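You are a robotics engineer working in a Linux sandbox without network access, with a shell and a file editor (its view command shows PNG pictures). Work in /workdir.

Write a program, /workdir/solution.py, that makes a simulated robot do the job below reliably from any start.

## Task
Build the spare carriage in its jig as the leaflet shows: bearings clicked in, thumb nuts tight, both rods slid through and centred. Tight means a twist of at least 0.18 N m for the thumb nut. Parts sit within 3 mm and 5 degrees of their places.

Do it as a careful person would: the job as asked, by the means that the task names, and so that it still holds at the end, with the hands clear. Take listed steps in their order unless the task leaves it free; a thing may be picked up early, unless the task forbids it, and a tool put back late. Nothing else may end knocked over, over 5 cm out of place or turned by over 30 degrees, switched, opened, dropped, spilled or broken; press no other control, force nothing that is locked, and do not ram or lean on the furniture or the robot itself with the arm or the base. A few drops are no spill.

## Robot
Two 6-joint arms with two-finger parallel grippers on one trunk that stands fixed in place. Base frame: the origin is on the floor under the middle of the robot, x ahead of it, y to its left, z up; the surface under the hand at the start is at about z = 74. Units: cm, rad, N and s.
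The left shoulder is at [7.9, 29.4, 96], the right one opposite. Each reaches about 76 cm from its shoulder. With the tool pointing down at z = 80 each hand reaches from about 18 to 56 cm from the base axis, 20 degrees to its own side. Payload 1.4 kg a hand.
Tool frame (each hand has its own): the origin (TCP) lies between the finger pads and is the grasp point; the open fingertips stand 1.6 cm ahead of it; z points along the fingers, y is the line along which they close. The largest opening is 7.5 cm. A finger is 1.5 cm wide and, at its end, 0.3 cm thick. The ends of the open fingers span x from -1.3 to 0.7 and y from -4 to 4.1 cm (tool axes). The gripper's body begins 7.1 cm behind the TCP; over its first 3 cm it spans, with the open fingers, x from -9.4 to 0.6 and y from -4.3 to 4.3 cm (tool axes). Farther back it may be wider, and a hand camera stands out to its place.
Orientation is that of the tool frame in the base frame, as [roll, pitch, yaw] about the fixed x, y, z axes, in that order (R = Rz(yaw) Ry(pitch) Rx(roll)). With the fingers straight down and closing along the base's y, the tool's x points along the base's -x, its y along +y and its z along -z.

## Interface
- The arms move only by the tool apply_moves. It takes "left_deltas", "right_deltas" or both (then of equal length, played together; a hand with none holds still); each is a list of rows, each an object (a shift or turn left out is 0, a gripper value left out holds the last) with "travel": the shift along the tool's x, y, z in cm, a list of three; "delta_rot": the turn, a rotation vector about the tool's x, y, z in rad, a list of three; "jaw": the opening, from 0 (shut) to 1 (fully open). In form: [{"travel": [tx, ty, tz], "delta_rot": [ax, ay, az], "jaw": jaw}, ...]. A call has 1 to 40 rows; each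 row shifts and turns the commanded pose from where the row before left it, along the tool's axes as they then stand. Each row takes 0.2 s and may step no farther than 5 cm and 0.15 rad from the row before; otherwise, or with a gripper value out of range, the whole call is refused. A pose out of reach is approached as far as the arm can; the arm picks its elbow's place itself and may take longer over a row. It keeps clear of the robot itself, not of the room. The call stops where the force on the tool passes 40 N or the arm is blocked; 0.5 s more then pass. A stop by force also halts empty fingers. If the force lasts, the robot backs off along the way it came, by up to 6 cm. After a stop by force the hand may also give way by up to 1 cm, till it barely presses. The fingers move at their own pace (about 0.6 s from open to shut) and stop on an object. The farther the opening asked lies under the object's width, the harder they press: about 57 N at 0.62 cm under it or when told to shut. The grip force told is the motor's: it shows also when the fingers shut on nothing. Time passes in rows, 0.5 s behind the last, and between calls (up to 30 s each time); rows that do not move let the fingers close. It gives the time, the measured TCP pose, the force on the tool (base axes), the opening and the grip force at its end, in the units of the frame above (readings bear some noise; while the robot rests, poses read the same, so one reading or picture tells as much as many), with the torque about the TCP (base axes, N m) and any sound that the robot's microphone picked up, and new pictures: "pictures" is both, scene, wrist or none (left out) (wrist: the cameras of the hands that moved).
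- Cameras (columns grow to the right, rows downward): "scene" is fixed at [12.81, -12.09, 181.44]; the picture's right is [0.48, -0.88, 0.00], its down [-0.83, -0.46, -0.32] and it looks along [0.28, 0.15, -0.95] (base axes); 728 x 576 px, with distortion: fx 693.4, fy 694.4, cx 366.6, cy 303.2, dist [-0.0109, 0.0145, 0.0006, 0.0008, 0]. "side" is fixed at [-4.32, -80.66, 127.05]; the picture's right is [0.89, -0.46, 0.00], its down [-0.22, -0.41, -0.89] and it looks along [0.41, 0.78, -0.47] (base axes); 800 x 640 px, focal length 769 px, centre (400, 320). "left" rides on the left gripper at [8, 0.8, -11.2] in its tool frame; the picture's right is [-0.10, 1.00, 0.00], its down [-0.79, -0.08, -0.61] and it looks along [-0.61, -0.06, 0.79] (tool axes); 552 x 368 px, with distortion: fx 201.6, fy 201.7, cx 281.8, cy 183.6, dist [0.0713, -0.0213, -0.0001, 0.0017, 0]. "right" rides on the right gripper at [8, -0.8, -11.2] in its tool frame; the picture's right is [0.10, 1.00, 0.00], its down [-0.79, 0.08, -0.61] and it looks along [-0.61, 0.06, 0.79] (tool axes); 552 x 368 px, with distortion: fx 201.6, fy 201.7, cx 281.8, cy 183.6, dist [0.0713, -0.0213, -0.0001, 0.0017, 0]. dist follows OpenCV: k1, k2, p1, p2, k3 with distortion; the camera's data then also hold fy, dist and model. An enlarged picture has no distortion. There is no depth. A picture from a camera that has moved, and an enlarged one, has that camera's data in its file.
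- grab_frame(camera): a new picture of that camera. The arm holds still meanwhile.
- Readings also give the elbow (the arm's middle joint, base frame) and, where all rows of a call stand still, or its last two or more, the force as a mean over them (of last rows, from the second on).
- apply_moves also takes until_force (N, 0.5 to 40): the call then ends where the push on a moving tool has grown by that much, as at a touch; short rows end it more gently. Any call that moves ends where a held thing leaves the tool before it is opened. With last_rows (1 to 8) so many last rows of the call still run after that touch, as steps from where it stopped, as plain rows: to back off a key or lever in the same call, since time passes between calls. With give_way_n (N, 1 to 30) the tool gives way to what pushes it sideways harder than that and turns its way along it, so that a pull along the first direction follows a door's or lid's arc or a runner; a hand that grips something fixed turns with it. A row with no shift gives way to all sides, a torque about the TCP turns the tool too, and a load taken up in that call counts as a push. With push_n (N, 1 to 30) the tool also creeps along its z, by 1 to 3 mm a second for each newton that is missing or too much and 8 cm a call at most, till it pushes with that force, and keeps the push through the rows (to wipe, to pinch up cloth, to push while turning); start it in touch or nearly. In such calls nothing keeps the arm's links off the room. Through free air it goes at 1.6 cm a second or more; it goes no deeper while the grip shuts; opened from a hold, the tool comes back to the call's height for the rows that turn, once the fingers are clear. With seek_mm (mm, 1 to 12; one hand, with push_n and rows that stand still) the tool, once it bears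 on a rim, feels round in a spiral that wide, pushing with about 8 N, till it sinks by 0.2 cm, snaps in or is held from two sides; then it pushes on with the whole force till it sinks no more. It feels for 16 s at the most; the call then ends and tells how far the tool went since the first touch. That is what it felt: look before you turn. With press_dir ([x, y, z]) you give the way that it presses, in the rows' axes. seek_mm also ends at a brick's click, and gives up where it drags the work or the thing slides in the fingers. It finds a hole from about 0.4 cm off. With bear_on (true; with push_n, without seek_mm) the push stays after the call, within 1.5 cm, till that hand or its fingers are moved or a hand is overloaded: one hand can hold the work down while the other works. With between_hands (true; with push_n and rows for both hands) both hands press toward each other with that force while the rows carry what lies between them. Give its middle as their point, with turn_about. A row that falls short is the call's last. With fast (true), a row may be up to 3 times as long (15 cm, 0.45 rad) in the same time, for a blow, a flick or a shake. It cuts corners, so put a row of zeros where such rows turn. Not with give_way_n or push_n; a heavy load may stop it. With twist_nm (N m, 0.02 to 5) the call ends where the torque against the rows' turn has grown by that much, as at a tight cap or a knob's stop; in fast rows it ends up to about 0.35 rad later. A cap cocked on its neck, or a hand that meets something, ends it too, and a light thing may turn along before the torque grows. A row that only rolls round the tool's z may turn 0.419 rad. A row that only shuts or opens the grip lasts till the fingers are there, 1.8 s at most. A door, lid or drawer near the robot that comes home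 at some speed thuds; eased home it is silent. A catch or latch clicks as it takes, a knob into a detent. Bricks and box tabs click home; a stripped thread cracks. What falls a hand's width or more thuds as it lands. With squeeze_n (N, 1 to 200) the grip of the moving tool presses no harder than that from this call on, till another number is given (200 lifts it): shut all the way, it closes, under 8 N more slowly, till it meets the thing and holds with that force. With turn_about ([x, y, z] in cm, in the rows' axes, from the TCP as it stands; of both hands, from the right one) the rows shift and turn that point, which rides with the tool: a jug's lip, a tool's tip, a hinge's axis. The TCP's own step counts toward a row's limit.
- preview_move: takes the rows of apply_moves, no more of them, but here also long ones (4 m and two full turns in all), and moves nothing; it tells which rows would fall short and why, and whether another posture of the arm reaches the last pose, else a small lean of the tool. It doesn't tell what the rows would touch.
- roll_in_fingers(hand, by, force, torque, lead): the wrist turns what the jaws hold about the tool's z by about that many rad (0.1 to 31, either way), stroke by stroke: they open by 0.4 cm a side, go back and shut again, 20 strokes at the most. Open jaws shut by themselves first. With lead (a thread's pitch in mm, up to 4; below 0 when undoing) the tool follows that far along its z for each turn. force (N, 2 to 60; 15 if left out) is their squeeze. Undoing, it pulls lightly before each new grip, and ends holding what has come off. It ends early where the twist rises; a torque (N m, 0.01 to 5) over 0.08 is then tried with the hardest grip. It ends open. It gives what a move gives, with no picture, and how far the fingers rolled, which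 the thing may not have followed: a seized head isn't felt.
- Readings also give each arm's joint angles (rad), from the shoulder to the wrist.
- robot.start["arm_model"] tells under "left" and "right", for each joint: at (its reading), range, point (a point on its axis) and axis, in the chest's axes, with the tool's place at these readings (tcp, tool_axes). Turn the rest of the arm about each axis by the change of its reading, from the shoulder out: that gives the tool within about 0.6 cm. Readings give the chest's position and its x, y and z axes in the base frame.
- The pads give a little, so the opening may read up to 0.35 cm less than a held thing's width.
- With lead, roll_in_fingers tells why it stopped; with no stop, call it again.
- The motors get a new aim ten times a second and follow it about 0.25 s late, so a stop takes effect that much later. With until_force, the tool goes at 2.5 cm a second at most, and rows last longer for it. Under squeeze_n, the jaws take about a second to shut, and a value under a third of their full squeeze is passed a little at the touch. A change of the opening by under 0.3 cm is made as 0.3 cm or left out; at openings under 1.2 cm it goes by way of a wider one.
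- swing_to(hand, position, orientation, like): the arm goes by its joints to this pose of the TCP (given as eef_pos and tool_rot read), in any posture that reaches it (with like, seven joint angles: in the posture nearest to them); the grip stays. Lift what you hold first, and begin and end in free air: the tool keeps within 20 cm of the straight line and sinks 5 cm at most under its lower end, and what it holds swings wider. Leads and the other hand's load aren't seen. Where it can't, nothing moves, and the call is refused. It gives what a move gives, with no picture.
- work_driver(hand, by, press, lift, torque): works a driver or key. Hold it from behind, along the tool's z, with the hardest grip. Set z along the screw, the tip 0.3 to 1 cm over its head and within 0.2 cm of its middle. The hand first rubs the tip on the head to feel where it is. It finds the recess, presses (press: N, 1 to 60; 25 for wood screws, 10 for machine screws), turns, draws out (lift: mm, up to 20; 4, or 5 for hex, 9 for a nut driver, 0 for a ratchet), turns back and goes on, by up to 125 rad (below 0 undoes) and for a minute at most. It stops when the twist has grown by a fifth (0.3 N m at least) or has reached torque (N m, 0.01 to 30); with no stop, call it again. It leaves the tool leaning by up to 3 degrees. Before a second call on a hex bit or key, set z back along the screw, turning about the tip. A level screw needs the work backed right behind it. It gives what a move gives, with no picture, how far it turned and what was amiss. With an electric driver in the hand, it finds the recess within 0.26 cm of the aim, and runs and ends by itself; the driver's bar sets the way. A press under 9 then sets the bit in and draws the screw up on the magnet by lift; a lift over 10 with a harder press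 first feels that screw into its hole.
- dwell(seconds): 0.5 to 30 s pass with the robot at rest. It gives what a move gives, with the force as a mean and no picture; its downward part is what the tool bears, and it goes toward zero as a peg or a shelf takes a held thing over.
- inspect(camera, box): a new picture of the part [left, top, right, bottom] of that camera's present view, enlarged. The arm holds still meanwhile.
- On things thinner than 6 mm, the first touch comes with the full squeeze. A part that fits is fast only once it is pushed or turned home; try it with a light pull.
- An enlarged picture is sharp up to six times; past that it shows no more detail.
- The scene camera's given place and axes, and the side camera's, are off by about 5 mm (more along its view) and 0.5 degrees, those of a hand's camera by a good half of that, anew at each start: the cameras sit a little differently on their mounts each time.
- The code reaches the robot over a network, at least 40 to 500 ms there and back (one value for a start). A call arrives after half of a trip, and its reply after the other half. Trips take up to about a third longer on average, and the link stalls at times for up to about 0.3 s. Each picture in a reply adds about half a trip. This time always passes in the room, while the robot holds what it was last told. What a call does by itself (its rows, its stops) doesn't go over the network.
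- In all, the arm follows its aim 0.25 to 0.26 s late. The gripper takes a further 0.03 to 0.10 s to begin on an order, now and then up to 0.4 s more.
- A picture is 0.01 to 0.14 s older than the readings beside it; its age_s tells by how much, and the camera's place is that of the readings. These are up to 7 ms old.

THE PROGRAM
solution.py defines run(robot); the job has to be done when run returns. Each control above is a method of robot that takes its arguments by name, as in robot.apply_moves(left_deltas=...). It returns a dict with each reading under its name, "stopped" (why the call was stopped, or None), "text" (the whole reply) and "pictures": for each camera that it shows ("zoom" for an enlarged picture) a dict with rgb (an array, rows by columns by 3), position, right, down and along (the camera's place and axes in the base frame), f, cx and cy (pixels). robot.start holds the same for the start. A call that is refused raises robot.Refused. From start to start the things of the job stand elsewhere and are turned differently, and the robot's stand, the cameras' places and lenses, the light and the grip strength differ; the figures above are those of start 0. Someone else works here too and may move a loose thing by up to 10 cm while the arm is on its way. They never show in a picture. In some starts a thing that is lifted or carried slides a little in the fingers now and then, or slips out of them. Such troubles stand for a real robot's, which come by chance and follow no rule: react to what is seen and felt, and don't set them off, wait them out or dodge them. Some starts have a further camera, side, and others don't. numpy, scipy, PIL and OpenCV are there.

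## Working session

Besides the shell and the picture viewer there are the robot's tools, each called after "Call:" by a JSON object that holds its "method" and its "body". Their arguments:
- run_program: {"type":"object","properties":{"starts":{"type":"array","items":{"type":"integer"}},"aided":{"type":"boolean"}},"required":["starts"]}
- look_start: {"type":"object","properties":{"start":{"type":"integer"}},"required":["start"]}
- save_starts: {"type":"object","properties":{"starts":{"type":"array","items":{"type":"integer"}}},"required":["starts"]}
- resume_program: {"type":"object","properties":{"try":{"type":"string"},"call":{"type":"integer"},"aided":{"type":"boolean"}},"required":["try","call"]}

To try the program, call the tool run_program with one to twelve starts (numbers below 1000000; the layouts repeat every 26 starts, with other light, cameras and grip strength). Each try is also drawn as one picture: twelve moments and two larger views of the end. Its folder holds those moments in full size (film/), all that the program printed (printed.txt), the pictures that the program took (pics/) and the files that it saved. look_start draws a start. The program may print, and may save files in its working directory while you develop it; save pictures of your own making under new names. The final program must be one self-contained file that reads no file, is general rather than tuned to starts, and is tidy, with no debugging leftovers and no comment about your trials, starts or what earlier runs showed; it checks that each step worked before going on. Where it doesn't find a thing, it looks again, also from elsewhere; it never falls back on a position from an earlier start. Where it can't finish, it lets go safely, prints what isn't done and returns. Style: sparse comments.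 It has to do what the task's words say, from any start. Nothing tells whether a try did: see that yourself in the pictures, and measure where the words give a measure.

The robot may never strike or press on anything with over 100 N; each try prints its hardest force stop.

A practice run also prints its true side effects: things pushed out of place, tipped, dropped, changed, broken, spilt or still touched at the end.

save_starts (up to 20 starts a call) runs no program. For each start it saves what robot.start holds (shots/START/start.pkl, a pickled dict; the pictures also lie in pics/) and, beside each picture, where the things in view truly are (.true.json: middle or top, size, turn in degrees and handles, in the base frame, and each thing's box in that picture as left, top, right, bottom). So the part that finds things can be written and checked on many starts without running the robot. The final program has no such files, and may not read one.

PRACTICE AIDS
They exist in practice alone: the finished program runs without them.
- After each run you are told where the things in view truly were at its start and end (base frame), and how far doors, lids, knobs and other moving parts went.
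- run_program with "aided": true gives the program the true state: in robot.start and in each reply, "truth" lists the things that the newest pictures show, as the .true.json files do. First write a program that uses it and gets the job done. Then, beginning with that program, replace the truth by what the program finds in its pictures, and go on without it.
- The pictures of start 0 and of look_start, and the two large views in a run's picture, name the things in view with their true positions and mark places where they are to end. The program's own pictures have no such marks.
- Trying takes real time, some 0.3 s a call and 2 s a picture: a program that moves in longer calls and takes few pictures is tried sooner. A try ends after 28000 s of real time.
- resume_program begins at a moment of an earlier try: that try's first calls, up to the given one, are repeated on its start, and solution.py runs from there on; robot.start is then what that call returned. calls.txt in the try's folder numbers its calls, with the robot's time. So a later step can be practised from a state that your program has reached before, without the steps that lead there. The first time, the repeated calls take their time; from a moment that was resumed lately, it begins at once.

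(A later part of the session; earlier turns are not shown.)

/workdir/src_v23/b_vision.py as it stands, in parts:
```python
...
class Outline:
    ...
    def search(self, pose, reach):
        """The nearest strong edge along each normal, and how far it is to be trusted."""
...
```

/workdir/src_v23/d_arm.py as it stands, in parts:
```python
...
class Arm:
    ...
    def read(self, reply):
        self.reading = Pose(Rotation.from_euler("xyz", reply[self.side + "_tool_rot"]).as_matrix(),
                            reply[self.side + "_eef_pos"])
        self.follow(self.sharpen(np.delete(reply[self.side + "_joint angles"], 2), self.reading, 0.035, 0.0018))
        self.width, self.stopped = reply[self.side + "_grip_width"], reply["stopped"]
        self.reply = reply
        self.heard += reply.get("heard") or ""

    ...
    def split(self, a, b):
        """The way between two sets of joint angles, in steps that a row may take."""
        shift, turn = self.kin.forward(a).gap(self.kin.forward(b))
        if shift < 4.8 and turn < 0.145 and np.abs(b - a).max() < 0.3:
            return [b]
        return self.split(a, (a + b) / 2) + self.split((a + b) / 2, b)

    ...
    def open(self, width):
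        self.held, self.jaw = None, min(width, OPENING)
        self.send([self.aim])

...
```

```bash
cd /workdir && grep -h " click \| press \|blocked" runs/023_start5209/log.txt | cut -c1-140 | head -64
```

```text
   133 c83 click left 44.00 64.51
   141 c88 press 6  [-0.08 -0.   -0.14] [-3.6, -0.2, 9.8] [-0.    0.07  0.04  0.07 -0.02  0.  ]
   143 c89    text left stopped in row 4 (left hand): the arm was blocked (hand on something outside); the commanded pose is now the measure
   147 c93 click left 44.00 64.51
   157 c101 press 6  [-0.13  0.04 -0.24] [-1.1, 0.6, 8.0] [-0.    0.07  0.04  0.07 -0.02  0.  ]
   159 c102    text left stopped in row 4 (left hand): the arm was blocked (hand on something outside); the commanded pose is now the measur
   182 c121 click left 44.00 64.51
   192 c129 press 6  [ 0.2  -0.06  0.19] [-3.0, 0.7, 8.7] [-0.    0.07  0.04  0.06 -0.02  0.  ]
   194 c130    text left stopped in row 4 (left hand): the arm was blocked (hand on something outside); the commanded pose is now the measur
   198 c134 click left 44.00 64.51
   208 c142 press 6  [ 0.21 -0.01  0.07] [-6.7, 3.6, 8.0] [-0.01  0.07  0.03  0.07 -0.02 -0.  ]
   210 c143    text left stopped in row 4 (left hand): the arm was blocked (hand on something outside); the commanded pose is now the measur
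   270 c198 click left 44.00 64.51
   281 c206 press 6  [ 0.22 -0.08  0.22] [1.4, -1.0, 10.5] [-0.01  0.07  0.03  0.07 -0.02  0.  ]
   283 c207    text left stopped in row 4 (left hand): the arm was blocked (hand on something outside); the commanded pose is now the measur
   286 c211 click left 44.00 64.51
   294 c217 press 6  [ 0.08 -0.03 -0.02] [4.3, -3.7, 10.6] [-0.01  0.07  0.03  0.07 -0.02  0.  ]
   296 c218    text left stopped in row 4 (left hand): the arm was blocked (hand on something outside); the commanded pose is now the measur
   323 c241    text left stopped in row 8 (left hand): the arm was blocked; the commanded pose is now the measured one
   323 c242 SETBACK stopped in row 8 (left hand): the arm was blocked; the commanded pose is now the measured one
   338 c254    text left stopped in row 7 (left hand): the arm was blocked (hand on something outside); the commanded pose is now the measur
   338 c255 SETBACK stopped in row 7 (left hand): the arm was blocked (hand on something outside); the commanded pose is now the measured on
   361 c275 click left 44.00 64.51
   368 c280 press 6  [ 0.24 -0.04  0.16] [-2.3, 0.1, 9.5] [-0.01  0.07  0.03  0.07 -0.02  0.  ]
   370 c281    text left stopped in row 4 (left hand): the arm was blocked (hand on something outside); the commanded pose is now the measur
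   374 c285 click left 44.00 64.51
   382 c291 press 6  [ 0.28 -0.13  0.06] [1.4, -0.7, 8.5] [-0.    0.06  0.03  0.07 -0.02  0.  ]
   384 c292    text left stopped in row 4 (left hand): the arm was blocked (hand on something outside); the commanded pose is now the measur
   436 c341 click left 44.00 64.51
   447 c350 press 6  [ 0.18 -0.12  0.02] [-3.9, 0.8, 8.4] [-0.01  0.07  0.04  0.06 -0.02  0.  ]
   449 c351    text left stopped in row 4 (left hand): the arm was blocked (hand on something outside); the commanded pose is now the measur
   453 c355 click left 44.00 64.51
   463 c363 press 6  [-0.12  0.1  -0.22] [-2.5, 0.0, 9.7] [ 0.    0.07  0.04  0.07 -0.02  0.  ]
   465 c364    text left stopped in row 4 (left hand): the arm was blocked (hand on something outside); the commanded pose is now the measur
   628 c482 click left 44.00 64.51
   639 c491 press 6  [ 0.15 -0.13  0.05] [0.9, -1.7, 10.4] [-0.    0.07  0.04  0.07 -0.02  0.  ]
   640 c492 press 14  [ 0.3  -0.27  0.31] [-9.7, 1.9, 17.4] [-0.01  0.12  0.07  0.12 -0.04 -0.  ]
   642 c493 press 16  [ 0.34 -0.34  0.41] [-10.6, 2.0, 18.5] [-0.01  0.14  0.08  0.12 -0.04 -0.  ]
   643 c494 press 18 snap [ 0.31 -0.37  0.45] [-11.9, 3.7, 22.4] [-0.02  0.15  0.08  0.12 -0.04 -0.  ]
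   734 c544 click right 44.00 64.86
   754 c552 press 6  [0.11 0.09 0.08] [2.3, 2.6, 9.2] [-0.    0.07  0.04  0.07 -0.02  0.  ]
   755 c553 press 14  [0.28 0.13 0.4 ] [-1.0, 3.3, 19.1] [-0.02  0.12  0.06  0.13 -0.04  0.  ]
   756 c554 press 16 snap [0.29 0.13 0.48] [-5.6, 0.0, 20.8] [-0.02  0.14  0.07  0.13 -0.04  0.  ]
   888 c641 click left 25.00 57.50
   898 c649 press 6  [ 0.07 -0.11  0.02] [1.1, -1.3, 9.1] [ 0.    0.06  0.03  0.   -0.    0.  ]
   899 c650 press 14  [ 0.14 -0.2   0.18] [1.8, -1.7, 18.5] [-0.    0.11  0.06  0.   -0.    0.  ]
   901 c651 press 16 snap [ 0.12 -0.23  0.22] [0.8, -2.0, 20.1] [-0.01  0.13  0.06  0.    0.    0.  ]
  2294 c1471 click left 35.00 64.51
  2317 c1482 press 6  [-0.14 -0.07 -0.07] [3.2, -1.5, 8.3] [ 0.    0.07  0.03  0.06 -0.    0.  ]
  2319 c1483 press 14  [-0.08 -0.15  0.09] [-2.6, 1.3, 16.8] [ 0.    0.12  0.06  0.09 -0.   -0.  ]
  2320 c1484 press 16  [-0.02 -0.19  0.25] [2.3, -0.7, 19.7] [ 0.    0.14  0.07  0.1  -0.   -0.  ]
  2322 c1485    text left stopped in row 4 (left hand): the arm was blocked (hand on something outside); the commanded pose is now the measu
  2326 c1489 click left 35.00 64.51
  2336 c1497 press 6  [ 0.28 -0.08 -0.01] [-3.8, 0.9, 8.5] [-0.    0.07  0.03  0.05 -0.   -0.  ]
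  2338 c1498 press 14  [ 0.47 -0.17  0.26] [1.0, 0.0, 16.3] [ 0.    0.12  0.06  0.09  0.   -0.  ]
  2339 c1499 press 16  [ 0.48 -0.2   0.32] [-2.2, 0.0, 19.9] [ 0.    0.14  0.07  0.09  0.   -0.  ]
  2341 c1500    text left stopped in row 4 (left hand): the arm was blocked (hand on something outside); the commanded pose is now the measu
  2345 c1504 click right 35.00 64.86
  2366 c1513 press 6  [ 0.26 -0.24  0.31] [-10.5, -6.0, 7.8] [-0.01  0.06  0.05  0.05  0.    0.  ]
  2367 c1514 press 14  [ 0.41 -0.27  0.59] [-4.6, -1.2, 16.9] [-0.01  0.12  0.07  0.09 -0.01  0.  ]
  2368 c1515 press 16  [ 0.45 -0.25  0.68] [-5.3, -1.2, 19.8] [-0.01  0.14  0.08  0.11 -0.02  0.  ]
  2370 c1516 press 18  [ 0.49 -0.25  0.75] [-5.2, -2.0, 21.8] [-0.01  0.15  0.08  0.12 -0.02  0.  ]
  2372 c1517    text right heard: snap | stopped in row 4 (right hand): the arm was blocked (hand on something outside); the commanded pose 
```

```bash
cd /workdir && cat > /tmp/cl.py <<'EOF'
import glob,re,numpy as np
rows=[]
for r in sorted(glob.glob('runs/023_start*')):
    L=open(r+'/log.txt').read().split('\n')
    cur=None
    for l in L:
        m=re.search(r' click (\w+) (\S+) (\S+)',l)
        if m: cur=dict(r=r[-4:],side=m[1],tilt=float(m[2]),far=float(m[3]),last=None,res='none',t=l.split()[0]); rows.append(cur); continue
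        if cur is None: continue
        m=re.search(r' press (\d+) (snap)? *\[([^\]]*)\] \[([^\]]*)\] \[([^\]]*)\]',l)
        if m:
            cur['last']=(int(m[1]),m[3],m[4],m[5])
            if m[2]: cur['res']='snap'; cur=None
        elif 'stopped in row' in l:
            cur['res']='snap+blocked' if 'snap' in l else 'blocked'; cur=None
for c in sorted(rows,key=lambda c:-c['far']):
    if c['far']>58: print(c['r'],c['t'],c['side'],c['tilt'],c['far'],c['res'],c['last'])
EOF
python /tmp/cl.py
```

```text
5211 120 left 44.0 67.47 snap (16, ' 0.26 -0.16  0.78', '-9.1, 1.8, 19.6', '-0.02  0.14  0.07  0.13 -0.04 -0.  ')
5211 1668 right 40.0 67.1 blocked (16, '0.24 0.2  0.66', '-0.3, 2.3, 18.8', '-0.01  0.14  0.07  0.13 -0.01 -0.  ')
5211 1689 right 40.0 67.1 blocked (18, ' 0.21 -0.06  0.73', '-2.7, 0.4, 21.1', '-0.01  0.15  0.08  0.12 -0.01 -0.  ')
5211 1831 right 40.0 67.1 blocked (18, '-0.04 -0.03  0.51', '-4.6, -0.6, 21.0', '-0.01  0.15  0.08  0.12 -0.01 -0.  ')
5211 1855 right 40.0 67.1 blocked (18, '0.43 0.21 0.9 ', '-3.4, 0.5, 22.5', '-0.01  0.15  0.08  0.12 -0.01 -0.  ')
5210 205 left 44.0 66.78 blocked (14, ' 0.41 -0.21  0.64', '-1.0, -1.2, 17.1', '-0.02  0.12  0.07  0.12 -0.04 -0.  ')
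5210 236 left 44.0 66.78 blocked (14, ' 0.44 -0.23  0.64', '-3.0, -1.9, 17.4', '-0.02  0.12  0.06  0.13 -0.04 -0.  ')
5210 363 left 44.0 66.78 blocked (6, ' 0.21 -0.    0.28', '-3.8, 1.0, 8.5', '-0.01  0.07  0.04  0.07 -0.02  0.  ')
5210 381 left 44.0 66.78 blocked (14, ' 0.33 -0.14  0.66', '-0.3, -3.2, 17.4', '-0.01  0.12  0.07  0.13 -0.04 -0.  ')
5209 734 right 44.0 64.86 snap (16, '0.29 0.13 0.48', '-5.6, 0.0, 20.8', '-0.02  0.14  0.07  0.13 -0.04  0.  ')
5209 2345 right 35.0 64.86 snap+blocked (18, ' 0.49 -0.25  0.75', '-5.2, -2.0, 21.8', '-0.01  0.15  0.08  0.12 -0.02  0.  ')
5209 133 left 44.0 64.51 blocked (6, '-0.08 -0.   -0.14', '-3.6, -0.2, 9.8', '-0.    0.07  0.04  0.07 -0.02  0.  ')
5209 147 left 44.0 64.51 blocked (6, '-0.13  0.04 -0.24', '-1.1, 0.6, 8.0', '-0.    0.07  0.04  0.07 -0.02  0.  ')
5209 182 left 44.0 64.51 blocked (6, ' 0.2  -0.06  0.19', '-3.0, 0.7, 8.7', '-0.    0.07  0.04  0.06 -0.02  0.  ')
5209 198 left 44.0 64.51 blocked (6, ' 0.21 -0.01  0.07', '-6.7, 3.6, 8.0', '-0.01  0.07  0.03  0.07 -0.02 -0.  ')
5209 270 left 44.0 64.51 blocked (6, ' 0.22 -0.08  0.22', '1.4, -1.0, 10.5', '-0.01  0.07  0.03  0.07 -0.02  0.  ')
5209 286 left 44.0 64.51 blocked (6, ' 0.08 -0.03 -0.02', '4.3, -3.7, 10.6', '-0.01  0.07  0.03  0.07 -0.02  0.  ')
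5209 361 left 44.0 64.51 blocked (6, ' 0.24 -0.04  0.16', '-2.3, 0.1, 9.5', '-0.01  0.07  0.03  0.07 -0.02  0.  ')
5209 374 left 44.0 64.51 blocked (6, ' 0.28 -0.13  0.06', '1.4, -0.7, 8.5', '-0.    0.06  0.03  0.07 -0.02  0.  ')
5209 436 left 44.0 64.51 blocked (6, ' 0.18 -0.12  0.02', '-3.9, 0.8, 8.4', '-0.01  0.07  0.04  0.06 -0.02  0.  ')
5209 453 left 44.0 64.51 blocked (6, '-0.12  0.1  -0.22', '-2.5, 0.0, 9.7', ' 0.    0.07  0.04  0.07 -0.02  0.  ')
5209 628 left 44.0 64.51 snap (18, ' 0.31 -0.37  0.45', '-11.9, 3.7, 22.4', '-0.02  0.15  0.08  0.12 -0.04 -0.  ')
5209 2294 left 35.0 64.51 blocked (16, '-0.02 -0.19  0.25', '2.3, -0.7, 19.7', ' 0.    0.14  0.07  0.1  -0.   -0.  ')
5209 2326 left 35.0 64.51 blocked (16, ' 0.48 -0.2   0.32', '-2.2, 0.0, 19.9', ' 0.    0.14  0.07  0.09  0.   -0.  ')
5210 137 left 35.0 64.13 snap (16, ' 0.31 -0.13  0.52', '-3.9, 0.1, 20.4', '-0.01  0.13  0.07  0.11 -0.03  0.  ')
5211 179 right 35.0 63.99 snap (20, '0.48 0.07 1.01', '-2.6, 0.1, 21.8', '-0.01  0.16  0.08  0.13 -0.03 -0.  ')
5211 1708 right 35.0 63.99 snap (6, '-0.3  -0.14 -0.06', '3.4, 2.6, 10.0', '-0.01  0.06  0.04  0.06 -0.01 -0.  ')
5211 1872 right 35.0 63.99 blocked (22, '0.64 0.17 1.26', '-1.8, 2.3, 26.0', '-0.01  0.17  0.09  0.12 -0.03 -0.  ')
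5211 1895 right 35.0 63.99 blocked (22, '0.49 0.07 1.14', '-0.5, 2.4, 25.3', '-0.01  0.17  0.09  0.12 -0.03 -0.  ')
5203 156 left 35.0 63.13 snap (18, '0.38 0.05 0.73', '-1.2, -2.6, 21.4', '-0.02  0.15  0.08  0.12 -0.05 -0.  ')
5214 125 right 40.0 62.95 blocked (14, '-0.24 -0.14 -0.08', '-3.1, 0.1, 18.1', '-0.01  0.12  0.07  0.12 -0.04  0.  ')
5214 142 right 40.0 62.95 snap (14, '0.08 0.02 0.04', '0.3, 2.4, 19.8', '-0.01  0.12  0.06  0.11 -0.04  0.  ')
5222 219 left 35.0 61.79 snap (18, ' 0.22 -0.08  0.38', '-4.1, 0.0, 21.1', '-0.02  0.15  0.08  0.1  -0.04  0.  ')
5206 197 right 30.0 61.49 snap (16, '0.06 0.11 0.43', '-5.3, -0.9, 19.2', '-0.01  0.13  0.07  0.08 -0.03  0.  ')
5206 132 left 35.0 61.45 snap (16, ' 0.15 -0.17  0.19', '-4.1, -0.9, 20.2', '-0.02  0.13  0.07  0.07 -0.03  0.01')
5201 122 right 35.0 60.94 snap (18, ' 0.31 -0.    0.3 ', '-5.7, -0.1, 21.7', '-0.01  0.15  0.08  0.1  -0.02  0.  ')
5225 151 left 30.0 60.94 snap (18, ' 0.37 -0.05  0.81', '-1.5, -1.1, 20.3', '-0.01  0.15  0.07  0.09 -0.03  0.  ')
5205 209 right 25.0 60.77 snap (6, '0.2  0.04 0.25', '1.0, 1.2, 10.0', '0.   0.06 0.04 0.03 0.   0.  ')
5214 258 right 35.0 60.72 blocked (20, '0.13 0.22 1.7 ', '-4.1, 0.1, 24.1', '-0.01  0.16  0.08  0.11 -0.03  0.  ')
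5214 277 right 35.0 60.72 blocked (20, '0.18 0.31 1.79', '0.3, 1.4, 24.2', '-0.01  0.16  0.08  0.12 -0.03  0.  ')
5214 382 right 35.0 60.72 snap (16, '0.15 0.08 0.21', '-2.3, 1.8, 20.1', '-0.01  0.13  0.07  0.1  -0.03  0.  ')
5225 222 right 35.0 60.44 blocked (24, '1.05 0.45 1.35', '-4.1, 1.2, 26.7', '-0.02  0.18  0.1   0.12 -0.06  0.01')
5225 256 right 35.0 60.44 blocked (24, '0.97 0.45 1.25', '-1.8, 3.0, 26.8', '-0.02  0.18  0.1   0.12 -0.05  0.01')
5225 293 right 30.0 60.44 snap (18, '0.52 0.15 0.63', '-1.5, 2.2, 22.0', '-0.02  0.15  0.07  0.07 -0.03  0.  ')
5211 236 left 30.0 60.34 snap (18, ' 0.38 -0.25  0.89', '-0.9, -1.3, 22.2', '-0.02  0.14  0.07  0.09 -0.03  0.  ')
5210 560 left 25.0 59.65 snap (16, ' 0.26 -0.21  0.53', '1.7, -2.4, 20.5', '-0.01  0.13  0.06  0.03 -0.01  0.  ')
5201 178 right 30.0 59.05 snap (16, '0.21 0.13 0.39', '-4.7, 0.7, 19.8', '-0.01  0.13  0.07  0.06 -0.01  0.  ')
5222 148 left 25.0 58.86 snap (16, ' 0.18 -0.07  0.3 ', '-0.9, -0.7, 20.3', '-0.01  0.13  0.06  0.03 -0.    0.  ')
5203 216 right 25.0 58.47 snap (18, '0.26 0.1  0.35', '-9.8, -2.1, 21.8', '-0.02  0.14  0.07  0.03 -0.01  0.  ')
5205 305 right 20.0 58.28 snap (16, '-0.05  0.2   0.59', '2.2, 0.5, 21.3', '-0.    0.12  0.06  0.02  0.    0.  ')
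```

```bash
cd /workdir && ls && wc -l src/*.py && ls runs | tail -15
```

```text
exp
mk.sh
pics
runs
shots
solution.py
src
src_v21
src_v22
src_v23
start0
tools
   163 src/a_geom.py
   295 src/b_vision.py
   105 src/c_models.py
   295 src/d_arm.py
   372 src/e_find.py
   164 src/f_plan.py
   371 src/g_bench.py
   338 src/h_fetch.py
   451 src/i_job.py
  2554 total
022_start4178
022_start4182
022_start4185
023_start5200
023_start5201
023_start5203
023_start5205
023_start5206
023_start5209
023_start5210
023_start5211
023_start5214
023_start5219
023_start5222
023_start5225
```

```bash
cd /workdir && cat src/i_job.py
```

```text
# ---------------------------------------------------------------- building

# The leaflet's steps, in the carriage's axes.
STEPS = ([(BEARING, Pose(ALONG, clip)) for clip in CLIPS]
         + [(IDLER, Pose(p=[x, y, 1.0])) for x, y, _ in PINS]
         + [(SPACER, Pose(p=[x, y, 1.0])) for x, y, _ in STUDS]
         + [(COVER, Pose(p=[0, 0, 2.25]))]
         + [(NUT, Pose(p=[x, y, 3.15])) for x, y, _ in STUDS]
         + [(ROD, Pose(ALONG, [x, 0, 1.05])) for x in (4.2, -4.2)])
TIGHT = 0.38         # N m as read: the twist asked for, the wrist's friction and a margin
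FIRM = 0.22          # N m as read: more than a running nut takes


class Job(Fetcher):
    def aligned(self, arm, seat):
        """The tool's pose with the held thing at its seat, turned no more than that needs."""
        if arm.held.kind is not COVER:
            spin = twist(seat, arm.pose() @ arm.hold)[3:] @ seat.R[:, 2]
            seat = seat.turned(np.clip(spin, -0.04, 0.04) * seat.R[:, 2])
        return seat @ arm.hold.inv()

    def register(self, arm, guide):
        """Measures the held thing and the carriage from where the hand stands; guide: the points that matter."""
        kind, held = arm.held.kind, (arm.pose() @ arm.hold)(arm.held.kind.points * 1.15)
        close = arm.look_at(guide if kind is ROD else np.vstack([held, guide]), kind.zoom)
        wide = arm.look_at(self.jig(footprint(0 * UP, 7.5)))
        self.measure_held(arm, close)
        pose = arm.camera().inv() @ self.jig
        fit = Fit([wide, close], self.assembly(), pose, stiffness(0.25, 0.006), self.occluders(arm, close) + [(STAND, pose)],
                  reaches=(9, 5, 2.5))
        note('register', fit.support, fit.count, (arm.camera() @ fit.pose)(self.jig.inv()(guide.mean(0))) - guide.mean(0), twist(self.jig, arm.camera() @ fit.pose)[3:] * 57); snap('reg', fit, [wide, close])  #DBG
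        if fit.support > 0.55:
            arm.anchor(self.jig, fit.pose)

    def line_up(self, arm, seat):
        """Brings the held thing just above its guide; gives the tool's pose with the thing seated."""
        entry = ENTRY[arm.held.kind]
        for _ in range(3):
            self.register(arm, footprint(seat.p + (entry - 1) * UP, 1.2, 0.6))
            tool = self.aligned(arm, seat)
            miss = arm.miss(tool.moved(entry * UP), arm.hold.p)
            note('line up', miss)  #DBG
            if norm(miss[:2]) < 0.35:
                break
            if miss[2] > -0.3:
                self.rise(arm, miss[2] + 1.2, 0.5)
            arm.move(tool.moved((entry + 1.2) * UP), 0.5)
        arm.move(tool.moved((entry + 0.5) * UP), 0.5)
        return tool

    def hover(self, arm, seat):
        entry = ENTRY[arm.held.kind]
        self.travel(arm, seat.moved((3.5 + max(entry, 1.6)) * UP) @ arm.hold.inv())
        self.sight(arm)
        self.measure_held(arm)
        arm.move(self.aligned(arm, seat).moved((entry + 1.6) * UP), 1.0)

    def lay_in(self, arm, seat):
        """Lowers a bearing onto its clip; where it stands on the clip's end, tries anew."""
        self.hover(arm, seat)
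        for more in (True, True, False):
            tool = self.line_up(arm, seat)
            arm.settle(tool.moved(0.9 * UP), arm.hold.p, 0.08)
            arm.move(tool.moved(0.45 * UP), 0.3, free=False)
            arm.settle(tool.moved(0.45 * UP), arm.hold.p, 0.12, 2)
            arm.move(tool, 0.3, free=False)
            miss = arm.miss(tool, arm.hold.p)
            note('on clip', miss)  #DBG
            if miss[2] > (-0.3 if more else -0.7) and norm(miss[:2]) < (0.25 if more else 0.6):
                return True
            arm.move(tool.moved(1.4 * UP), 0.5, free=False)
        self.rise(arm, 3, 1.0)
        if self.seen_at(arm, BEARING, seat, (0, 0.2)):
            self.things.append(Thing(BEARING, seat, 2))
        return False

    def feel_in(self, arm, mouth, point, way, along, span, depth):
        """Rubs a point of the held thing to and fro over its guide's mouth; tells whether it sinks in."""
        stops, lead = [-arm.miss(mouth, point)], 0.15
        sign = math.copysign(1, stops[0] @ along)
        for aside in (0, 0, 0.1, -0.1, 0.2, -0.2, None):
            here, sinks, sign = stops[-1], np.array(stops) @ way, -sign
            note('  feel', aside, float(sinks[-1]), float(here @ along), float(here @ cross(way, along)), 'lead', float(lead), arm.reply[arm.side + '_ft_force'])  #DBG
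            if sinks[-1] > min(depth, sinks.min() + 0.8 * depth):
                return norm(cross(here, way)) < 0.55
            if aside is None:
                return arm.held.kind is NUT and sinks[-1] > 0.1 and np.ptp(np.array(stops[-3:]) @ along) < 0.2
            goal = sign * (span + lead) * along + aside * cross(way, along) + sinks[-1] * way
            path = np.linspace(here, goal, 2 + int(norm(goal - here) / 0.12))[1:]
            arm.glide([arm.solve(mouth.moved(shift))[0] for shift in path], 3.0 * way, push=True)
            stops.append(-arm.miss(mouth, point))
            lead = np.clip(lead + 0.8 * (span - sign * stops[-1] @ along), 0, 0.6)

    def slip_on(self, arm, seat):
        """Lowers a bored thing over its pin or studs."""
        self.hover(arm, seat)
        kind, entry = arm.held.kind, ENTRY[arm.held.kind]
        out = unit((seat.p - arm.kin.base) * (1, 1, 0))
        for yaw in (0, 0.015, -0.015):
            tool = self.line_up(arm, seat).turned(yaw * UP, seat.p)
            foot, mouth = arm.hold.p - arm.pose().R[2] * kind.half, tool.moved(entry * UP)
            arm.settle(mouth.moved(0.3 * UP), foot, 0.05)
            note('lined', arm.miss(mouth.moved(0.3 * UP), foot))  #DBG
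            arm.move(mouth.moved(-0.8 * UP), 0.25, free=False)
            if self.feel_in(arm, mouth, foot, -UP, out, 0.28, 0.33):
                if kind is NUT:
                    self.turn(arm, seat.p, -0.9)
                    arm.press(0 * UP, 2)
                else:
                    arm.move(Pose(arm.pose().R, vec(*arm.pose().p[:2], tool.p[2] + 0.1)), 0.5, free=False)
                    note('down', arm.miss(tool, foot))  #DBG
                return True
            arm.press(0 * UP, 2)
            arm.move(arm.pose().moved(1.2 * UP), 0.5, free=False)
        self.rise(arm, 3, 1.0)
        return False

    def thread(self, arm, seat):
        """Slides the held rod through the first bearing and into the second."""
        axis, tip = seat.R[:, 2], lambda: arm.hold(10 * UP)
        at = lambda depth: self.aligned(arm, seat).moved((depth - ENTRY[ROD]) * axis)
        self.travel(arm, seat.moved(-(ENTRY[ROD] + 3) * axis + 5 * UP) @ arm.hold.inv())
        self.sight(arm)
        self.measure_held(arm)
        arm.move(arm.reachable(at(-3)), 1.0)
        for up in (0, 0, 0.2, -0.2, 0.4):
            for _ in range(3):
                arm.move(at(-1.4), 0.6)
                self.register(arm, footprint(seat.p - 5.3 * axis, 1.6))
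                note('line up', arm.miss(at(-1.4), tip()), twist(arm.pose(), at(-1.4))[3:] * 57)  #DBG
                if norm(arm.miss(at(-1.4), tip())) < 0.5:
                    break
            mouth = at(0).moved(up * UP)
            arm.move(mouth.moved(-0.6 * axis), 0.4)
            arm.settle(mouth.moved(-0.5 * axis), tip(), 0.05)
            note('lined', up, arm.miss(mouth.moved(-0.5 * axis), tip()))  #DBG
            arm.move(mouth.moved(1.2 * axis), 0.3, free=False)
            if self.feel_in(arm, mouth, tip(), axis, UP, 0.3, 0.75):
                lack = cross(axis, arm.miss(at(1.2), tip())) / norm(tip())
                arm.hold = arm.pose().inv() @ (arm.pose() @ arm.hold).turned(lack, arm.pose()(TIP))
                self.feed(arm, seat, -ROD_SHORT, 0.4)
                return True
            arm.press(0 * UP, 2)
            arm.move(arm.pose().moved((arm.miss(mouth, tip()) @ axis - 1.2) * axis), 0.5, free=False)
        arm.move(arm.reachable(at(-3)), 0.6)
        self.rise(arm, 4, 1.0)
        return False

    def feed(self, arm, line, target, near):
        """Slides the held rod in its bearings to this offset, in short pushes; stirs it where it sticks."""
        axis, lag, stir = line.R[:, 2], 0.1, 0.0
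        offset = lambda: ((arm.pose() @ arm.hold).p - line.p) @ axis
        with contextlib.suppress(Setback):
            for _ in range(24):
                start = offset()
                rest = target - start
                if abs(rest) < near or stir > 0.05 or self.heard("pop"):
                    break
                step, tool = math.copysign(min(abs(rest) + lag, 1.3), rest), self.aligned(arm, line).moved(-0.05 * UP)
                ways = [line.R @ level(0.6 * i) * stir * min(1, i / 4, (19 - i) / 4) for i in range(20 if stir else 3)]
                arm.glide([arm.solve(tool.moved((start + step * min(1, (i + 1) / 3)) * axis).turned(way, line.p - 3.6 * axis))[0]
                           for i, way in enumerate(ways)], free=False)
                made = (offset() - start) * np.sign(step)
                note('fed', float(offset()), 'step', float(step), 'made', float(made), 'stir', stir, arm.miss(tool.moved(offset() * axis), TIP), np.round(arm.aim - arm.q, 3).tolist())  #DBG
                lag = np.clip(abs(step) - made, 0, 1) if made < abs(rest) else 0.7 * lag
                stir = stir + 0.012 if abs(step) > 1 and made < min(0.45, abs(rest) / 2) else 0.0
            arm.press(0 * UP, 2)

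    def bring(self, kind, place):
        """Fetches a thing, puts it on its guide and lets go; gives it, or None if it didn't go on."""
        arm, seat = self.fetch(kind, place)
        if not arm:
            return self.lodged(kind, place)
        checkpoint(self, 'held', arm=arm.side, seat=seat)  #DBG
        if not {BEARING: self.lay_in, ROD: self.thread}.get(kind, self.slip_on)(arm, seat):
            self.set_down(arm, place)
            return None
        return self.let_go(arm)

    def lose(self, thing):
        """Forgets a thing that isn't where it was put, and looks for it close by."""
        self.things.remove(thing)
        self.look_around(self.busy, thing.pose.p, 8)

    def check(self, thing, place):
        """Looks whether a thing has slid down to its seat."""
        for enough in (0.6, 0.42):
            seen = self.seen_at(self.busy, thing.kind, place, (0, 0.5, 1.0), enough)
            if seen and seen.p[2] < place.p[2] + 0.4:
                return True
            self.rise(self.busy, 1.5)
            self.sight(self.busy)
        if seen:
            thing.pose = seen
        else:
            self.lose(thing)
        return False

    def click(self, thing, place):
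        """Presses a bearing home with the shut fingertips, till it snaps."""
        room, point, choices = self.room(thing), vec(0.3, 0, 2.27), []
        for arm, yaw, tilt in itertools.product(self.arms, (0, -15, 15, -30, 30), TILTS[TILTS > 0]):
            R = self.jig.R @ tool_axes(yaw * RAD, tilt)
            tool = Pose(R, place.p - R @ point)
            ease = room.ease(arm, tool, (0.0,), lift=2.5)
            if ease is not None:
                far = norm(place.p - arm.kin.base)
                choices.append((ease - 0.5 * tilt - 0.01 * abs(yaw) - 0.5 * (arm is not self.busy) - 0.2 * max(0, far - 54), arm, tool))
        snapped = lambda: self.heard("snap")
        for _ in range(2):
            seen = self.seen_at(self.busy, BEARING, place, (0, 0.4))
            thing.pose = seen or place
            if snapped() or not choices or seen and (abs(seen.R[2, 2]) > 0.075 or norm((seen.p - place.p)[:2]) > 0.4):
                break
            _, arm, tool = best(choices)
            note('click', arm.side, math.degrees(math.acos(-tool.R[2, 2])), float(norm(place.p - arm.kin.base)))  #DBG
            self.travel(arm, tool.moved(3.5 * UP), 0.0)
            self.sight(arm)
            arm.move(tool.moved(0.8 * UP))
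            arm.settle(tool.moved(0.7 * UP), point, 0.1, 3)
            arm.move(tool.moved(0.1 * UP), 0.3, free=False)
            with contextlib.suppress(Setback):
                for force in (6, 14, 16, 18, 20, 22, 24, 26):
                    arm.press(arm.easiest(force), 3)
                    note('press', force, arm.heard, arm.miss(tool, point), arm.reply[arm.side + '_ft_force'], arm.aim - arm.q)  #DBG
                    if snapped():
                        break
            arm.press(0 * UP, 3)
            self.rise(arm, 4)
            if snapped():
                break
        return snapped()

    def reseat(self, place):
        """Presses home again a bearing that was heard to leave its clip."""
        if self.heard("pop"):
            self.listen()
            for bearing in sorted((t for t in self.things if t.kind is BEARING and t.mounted), key=lambda t: norm(t.pose.p - place.p))[:2]:
                seat, bearing.mounted = bearing.pose, False
                snapped = self.click(bearing, seat)
                bearing.pose, bearing.mounted = seat, True
                if snapped:
                    return
            raise Stuck("a bearing has come out of its clip")

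    def turning(self, room, arm, centres):
        """The tilt and the range of headings that give the longest clockwise stroke on a nut."""
        out = centres[0] - arm.kin.base
        headings, choices = math.atan2(out[1], out[0]) + np.arange(100, -101, -10) * RAD, []
        for tilt in np.arange(0, 46, 5) * RAD:
            free = [all(room.ease(arm, nut_grip(c, heading, tilt), (3.6,), 0.25, 2, 1.3) is not None for c in centres)
                    for heading in headings]
            runs, n = ndimage.label(free)
            for k in range(n):
                span = headings[runs == k + 1]
                choices.append((span[0] - span[-1] - 1.5 * tilt, arm, tilt, span[0], span[-1]))
        return best(choices)

    def turn(self, arm, centre, angle):
        """Turns the gripped nut about its stud, bearing down on it all the while; tells whether it then resists."""
        start, resists = arm.pose(), True
        with contextlib.suppress(Setback):
            arm.glide(arm.arc(start, angle, centre), -3.0 * UP, push=True)
            resists = arm.reply[arm.side + "_moment"][2] > FIRM
        note('turn', float(angle), resists, 'did', twist(start, arm.pose())[3:], 'at', arm.pose()(start.inv()(centre)) - centre, arm.reply[arm.side + '_moment'], float(arm.width))  #DBG
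        return resists

    def tighten(self, arm, centre):
        """Turns the gripped nut on in small steps; tells whether it then bears the full twist."""
        start, twists = arm.pose(), []
        for step in range(1, 15):
            with contextlib.suppress(Setback):
                arm.glide([arm.solve(start.turned(-0.04 * step * UP, centre))[0]], -2.0 * UP, push=True)
            twists.append(arm.reply[arm.side + "_moment"][2])
            if np.sum(np.array(twists) > TIGHT) == 3 or step > 3 and max(twists[-2:]) < FIRM:
                break
        note('tighten', np.array(twists))  #DBG
        return np.sum(np.array(twists) > TIGHT) >= 2

    def close_on(self, arm, tool):
        for _ in range(3):
            if arm.pose().gap(tool)[0] > 0.6:
                arm.move(tool, 0.5)
            arm.settle(tool, TIP, 0.15, 2)
            if norm(arm.miss(tool, TIP)) < 0.3:
                break
            arm.resume()
        arm.shut(45)
        note('regrip', arm.miss(tool, TIP), float(arm.width))  #DBG

    def screw_down(self, nut, place):
        """Runs a nut down its stud, stroke by stroke, and tightens it."""
        room = self.room(nut, *self.loose(CARRIAGE))
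        plans = [self.turning(room, a, [place.p, place.p + 0.6 * UP]) for a in self.arms]
        if not any(plans):
            raise Stuck("the nut can't be turned")
        _, arm, tilt, first, last = best([(p[0] + 0.4 * (p[1] is self.busy), *p[1:]) for p in plans if p])
        note('strokes', arm.side, math.degrees(tilt), math.degrees(first), math.degrees(last))  #DBG
        height, near, misses = min(nut.pose.p[2] - place.p[2], 0.7), False, 0
        self.travel(arm, nut_grip(place.p, first, tilt).moved(4 * UP), 3.8)
        self.sight(arm)
        arm.move(nut_grip(place.p, first, tilt).moved(2 * UP))
        for _ in range(math.ceil(75 / (first - last))):
            seen = self.seen_at(arm, NUT, place, (height, height + 0.3, height - 0.3))
            height = np.clip(seen.p[2] - place.p[2] if seen else height - 0.02 * (first - last), 0, 1.2)
            nut.pose = place.moved(height * UP)
            self.close_on(arm, nut_grip(nut.pose.p, first, tilt))
            misses = misses + 1 if arm.width < 2 else 0
            tight = not misses and near and self.tighten(arm, nut.pose.p)
            heading = lambda: (first + last) / 2 + twist(nut_grip(nut.pose.p, (first + last) / 2, tilt), arm.pose())[5]
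            if not misses and not tight:
                near = self.turn(arm, nut.pose.p, last - heading()) or height < 0.15
            arm.press(0 * UP, 2)
            arm.open(3.8)
            if tight or misses > (1 if seen else 0):
                self.rise(arm, 4, 1.0)
                if not tight and not seen:
                    self.lose(nut)
                return tight
            now = heading()
            arm.glide(arm.arc(nut_grip(nut.pose.p, now, tilt), first - now, nut.pose.p))
        raise Stuck("a nut does not get tight")

    def shift_rod(self, rod, place):
        """Takes a rod in the bearings by one end and slides it to the middle."""
        room, choices, stroke = self.room(rod), [], place.p - rod.pose.p
        for arm, grip in itertools.product(self.arms, rod_grips(rod, (5, 20, 35), (18.4,))):
            eases = []
            for share in np.linspace(0, 1, 2 + int(norm(stroke) / 1.5)):
                eases.append(room.ease(arm, grip.tool.moved(share * stroke), (2.2, 0.8), lift=2.5))
                if eases[-1] is None:
                    break
            else:
                choices.append((min(eases) - 0.3 * grip.cost + 0.5 * (arm is self.busy), arm, grip.tool))
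        if not choices:
            raise Stuck("a rod's end can't be reached")
        _, arm, tool = best(choices)
        note('shift', arm.side, tool.R[:, 2], stroke)  #DBG
        self.travel(arm, tool.moved(3.5 * UP), 2.2)
        self.sight(arm)
        arm.move(tool.moved(1.8 * UP))
        arm.settle(tool.moved(1.7 * UP), TIP, 0.12, 3)
        arm.move(tool, 0.5, free=False)
        self.sight(arm)
        arm.settle(tool, TIP, 0.12, 3)
        note('at grip', arm.miss(tool, TIP))  #DBG
        arm.shut(30)
        note('shut', float(arm.width))  #DBG
        if arm.width > 0.4:
            line = Pose(about(place.R[:, 2] * np.sign(place.R[:, 2] @ (rod.pose.p - tool.p))), place.p)
            arm.held, arm.gripped, arm.hold = rod, arm.width, arm.pose().inv() @ Pose(line.R, rod.pose.p)
            self.feed(arm, line, 0.0, 0.07)
            self.let_go(arm, 1.0)
        self.rise(arm, 4, 1.0)

    def rod_ends(self, arm, pose, span):
        """How far those ends of a rod in the bearings that are seen clearly lie from this pose."""
        shifts = []
        for end in (-1, 1):
            pic = arm.look_at(footprint(pose(10 * end * UP), span + 0.6))
            others = [pic.hand, (STAND + self.assembly(), pic.pose.inv() @ self.jig)]
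            shift, clearness = rod_end([pic], pic.pose.inv() @ pose, others, end, span)
            note('  end', end, span, float(shift), float(clearness))  #DBG
            shifts += [shift] * bool(clearness > 32 / span ** 2 and abs(shift) < span - 0.1)
        return shifts

    def rod_offset(self, place, guess):
        """How far along its axis a rod in the bearings is seen from centred, or None."""
        arm, looks = self.busy, 0
        for tilt, height in ((15, 6.5), (25, 9), (35, 7), (20, 7.5), (10, 10), (45, 9), (5, 8), (30, 11)):
            view = arm.reachable(Pose(self.jig.R @ tool_axes(0, tilt * RAD), place.p + height * UP))
            if arm.solve(view)[1] > 0.05:
                self.travel(arm, view, 0.0)
                self.sight(arm)
                looks += 1
                shifts = self.rod_ends(arm, place @ Pose(p=guess * UP), 2.0)
                if len(shifts) == 2 and np.ptp(shifts) < 0.5 or len(shifts) == 1 and looks > 2:
                    return guess + np.mean(shifts)
                if not shifts:
                    guess += np.mean(self.rod_ends(arm, place @ Pose(p=guess * UP), 8.0) or [-guess])
        return None

    def centre(self, rod, place):
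        """Slides a rod through its bearings till both ends stand out alike."""
        believed = lambda: (rod.pose.p - place.p) @ place.R[:, 2]
        offset = believed()
        for _ in range(5):
            rod.pose = place @ Pose(p=offset * UP)
            self.reseat(place)
            self.shift_rod(rod, place)
            self.reseat(place)
            offset = self.rod_offset(place, believed())
            note('offset', offset)  #DBG
            if offset is None:
                self.things.remove(rod)
                return False
            if abs(offset) < 0.16:
                break
        if abs(offset) > 0.3:
            raise Stuck("a rod could not be centred")
        return True

    def mount(self, kind, place):
        finish, thing = {BEARING: self.click, NUT: self.screw_down, ROD: self.centre}.get(kind, self.check), None
        stopped = False
        self.listen()
        for _ in range(10):
            try:
                if stopped:
                    stopped = False
                    self.recover()
                thing = thing or self.bring(kind, place)
                if thing:
                    self.rise(self.busy, 4, 1.0)
                    checkpoint(self, 'let go', thing=thing)  #DBG
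                    if finish(thing, place):
                        thing.pose, thing.mounted = place, True
                        return
                    note('NOT DONE', kind.name)  #DBG
                thing = None
            except Setback as setback:
                note('SETBACK', str(setback))  #DBG
                stopped = True
        raise Stuck("the " + kind.name + " could not be put in")

    def build(self):
        self.survey()
        for kind, pose in STEPS:
            self.mount(kind, self.jig @ pose)
        self.park(self.busy)

    def give_up(self):
        """Sets down what a hand holds, and takes the hands away."""
        if self.busy:
            self.recover()
            if self.busy.held:
                self.set_down(self.busy, self.jig)
            self.park(self.busy)


def run(robot):
    job = Job(robot)
    try:
        job.build()
    except (Stuck, Setback, robot.Refused) as trouble:
        lacking = ", ".join(f"{job.lacking(kind)} x {kind.name}" for kind in COUNTS if job.lacking(kind))
        print(f"Stopped: {trouble}. Not in place: {lacking or 'nothing'}.")
        with contextlib.suppress(Stuck, Setback, robot.Refused):
            job.give_up()
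```

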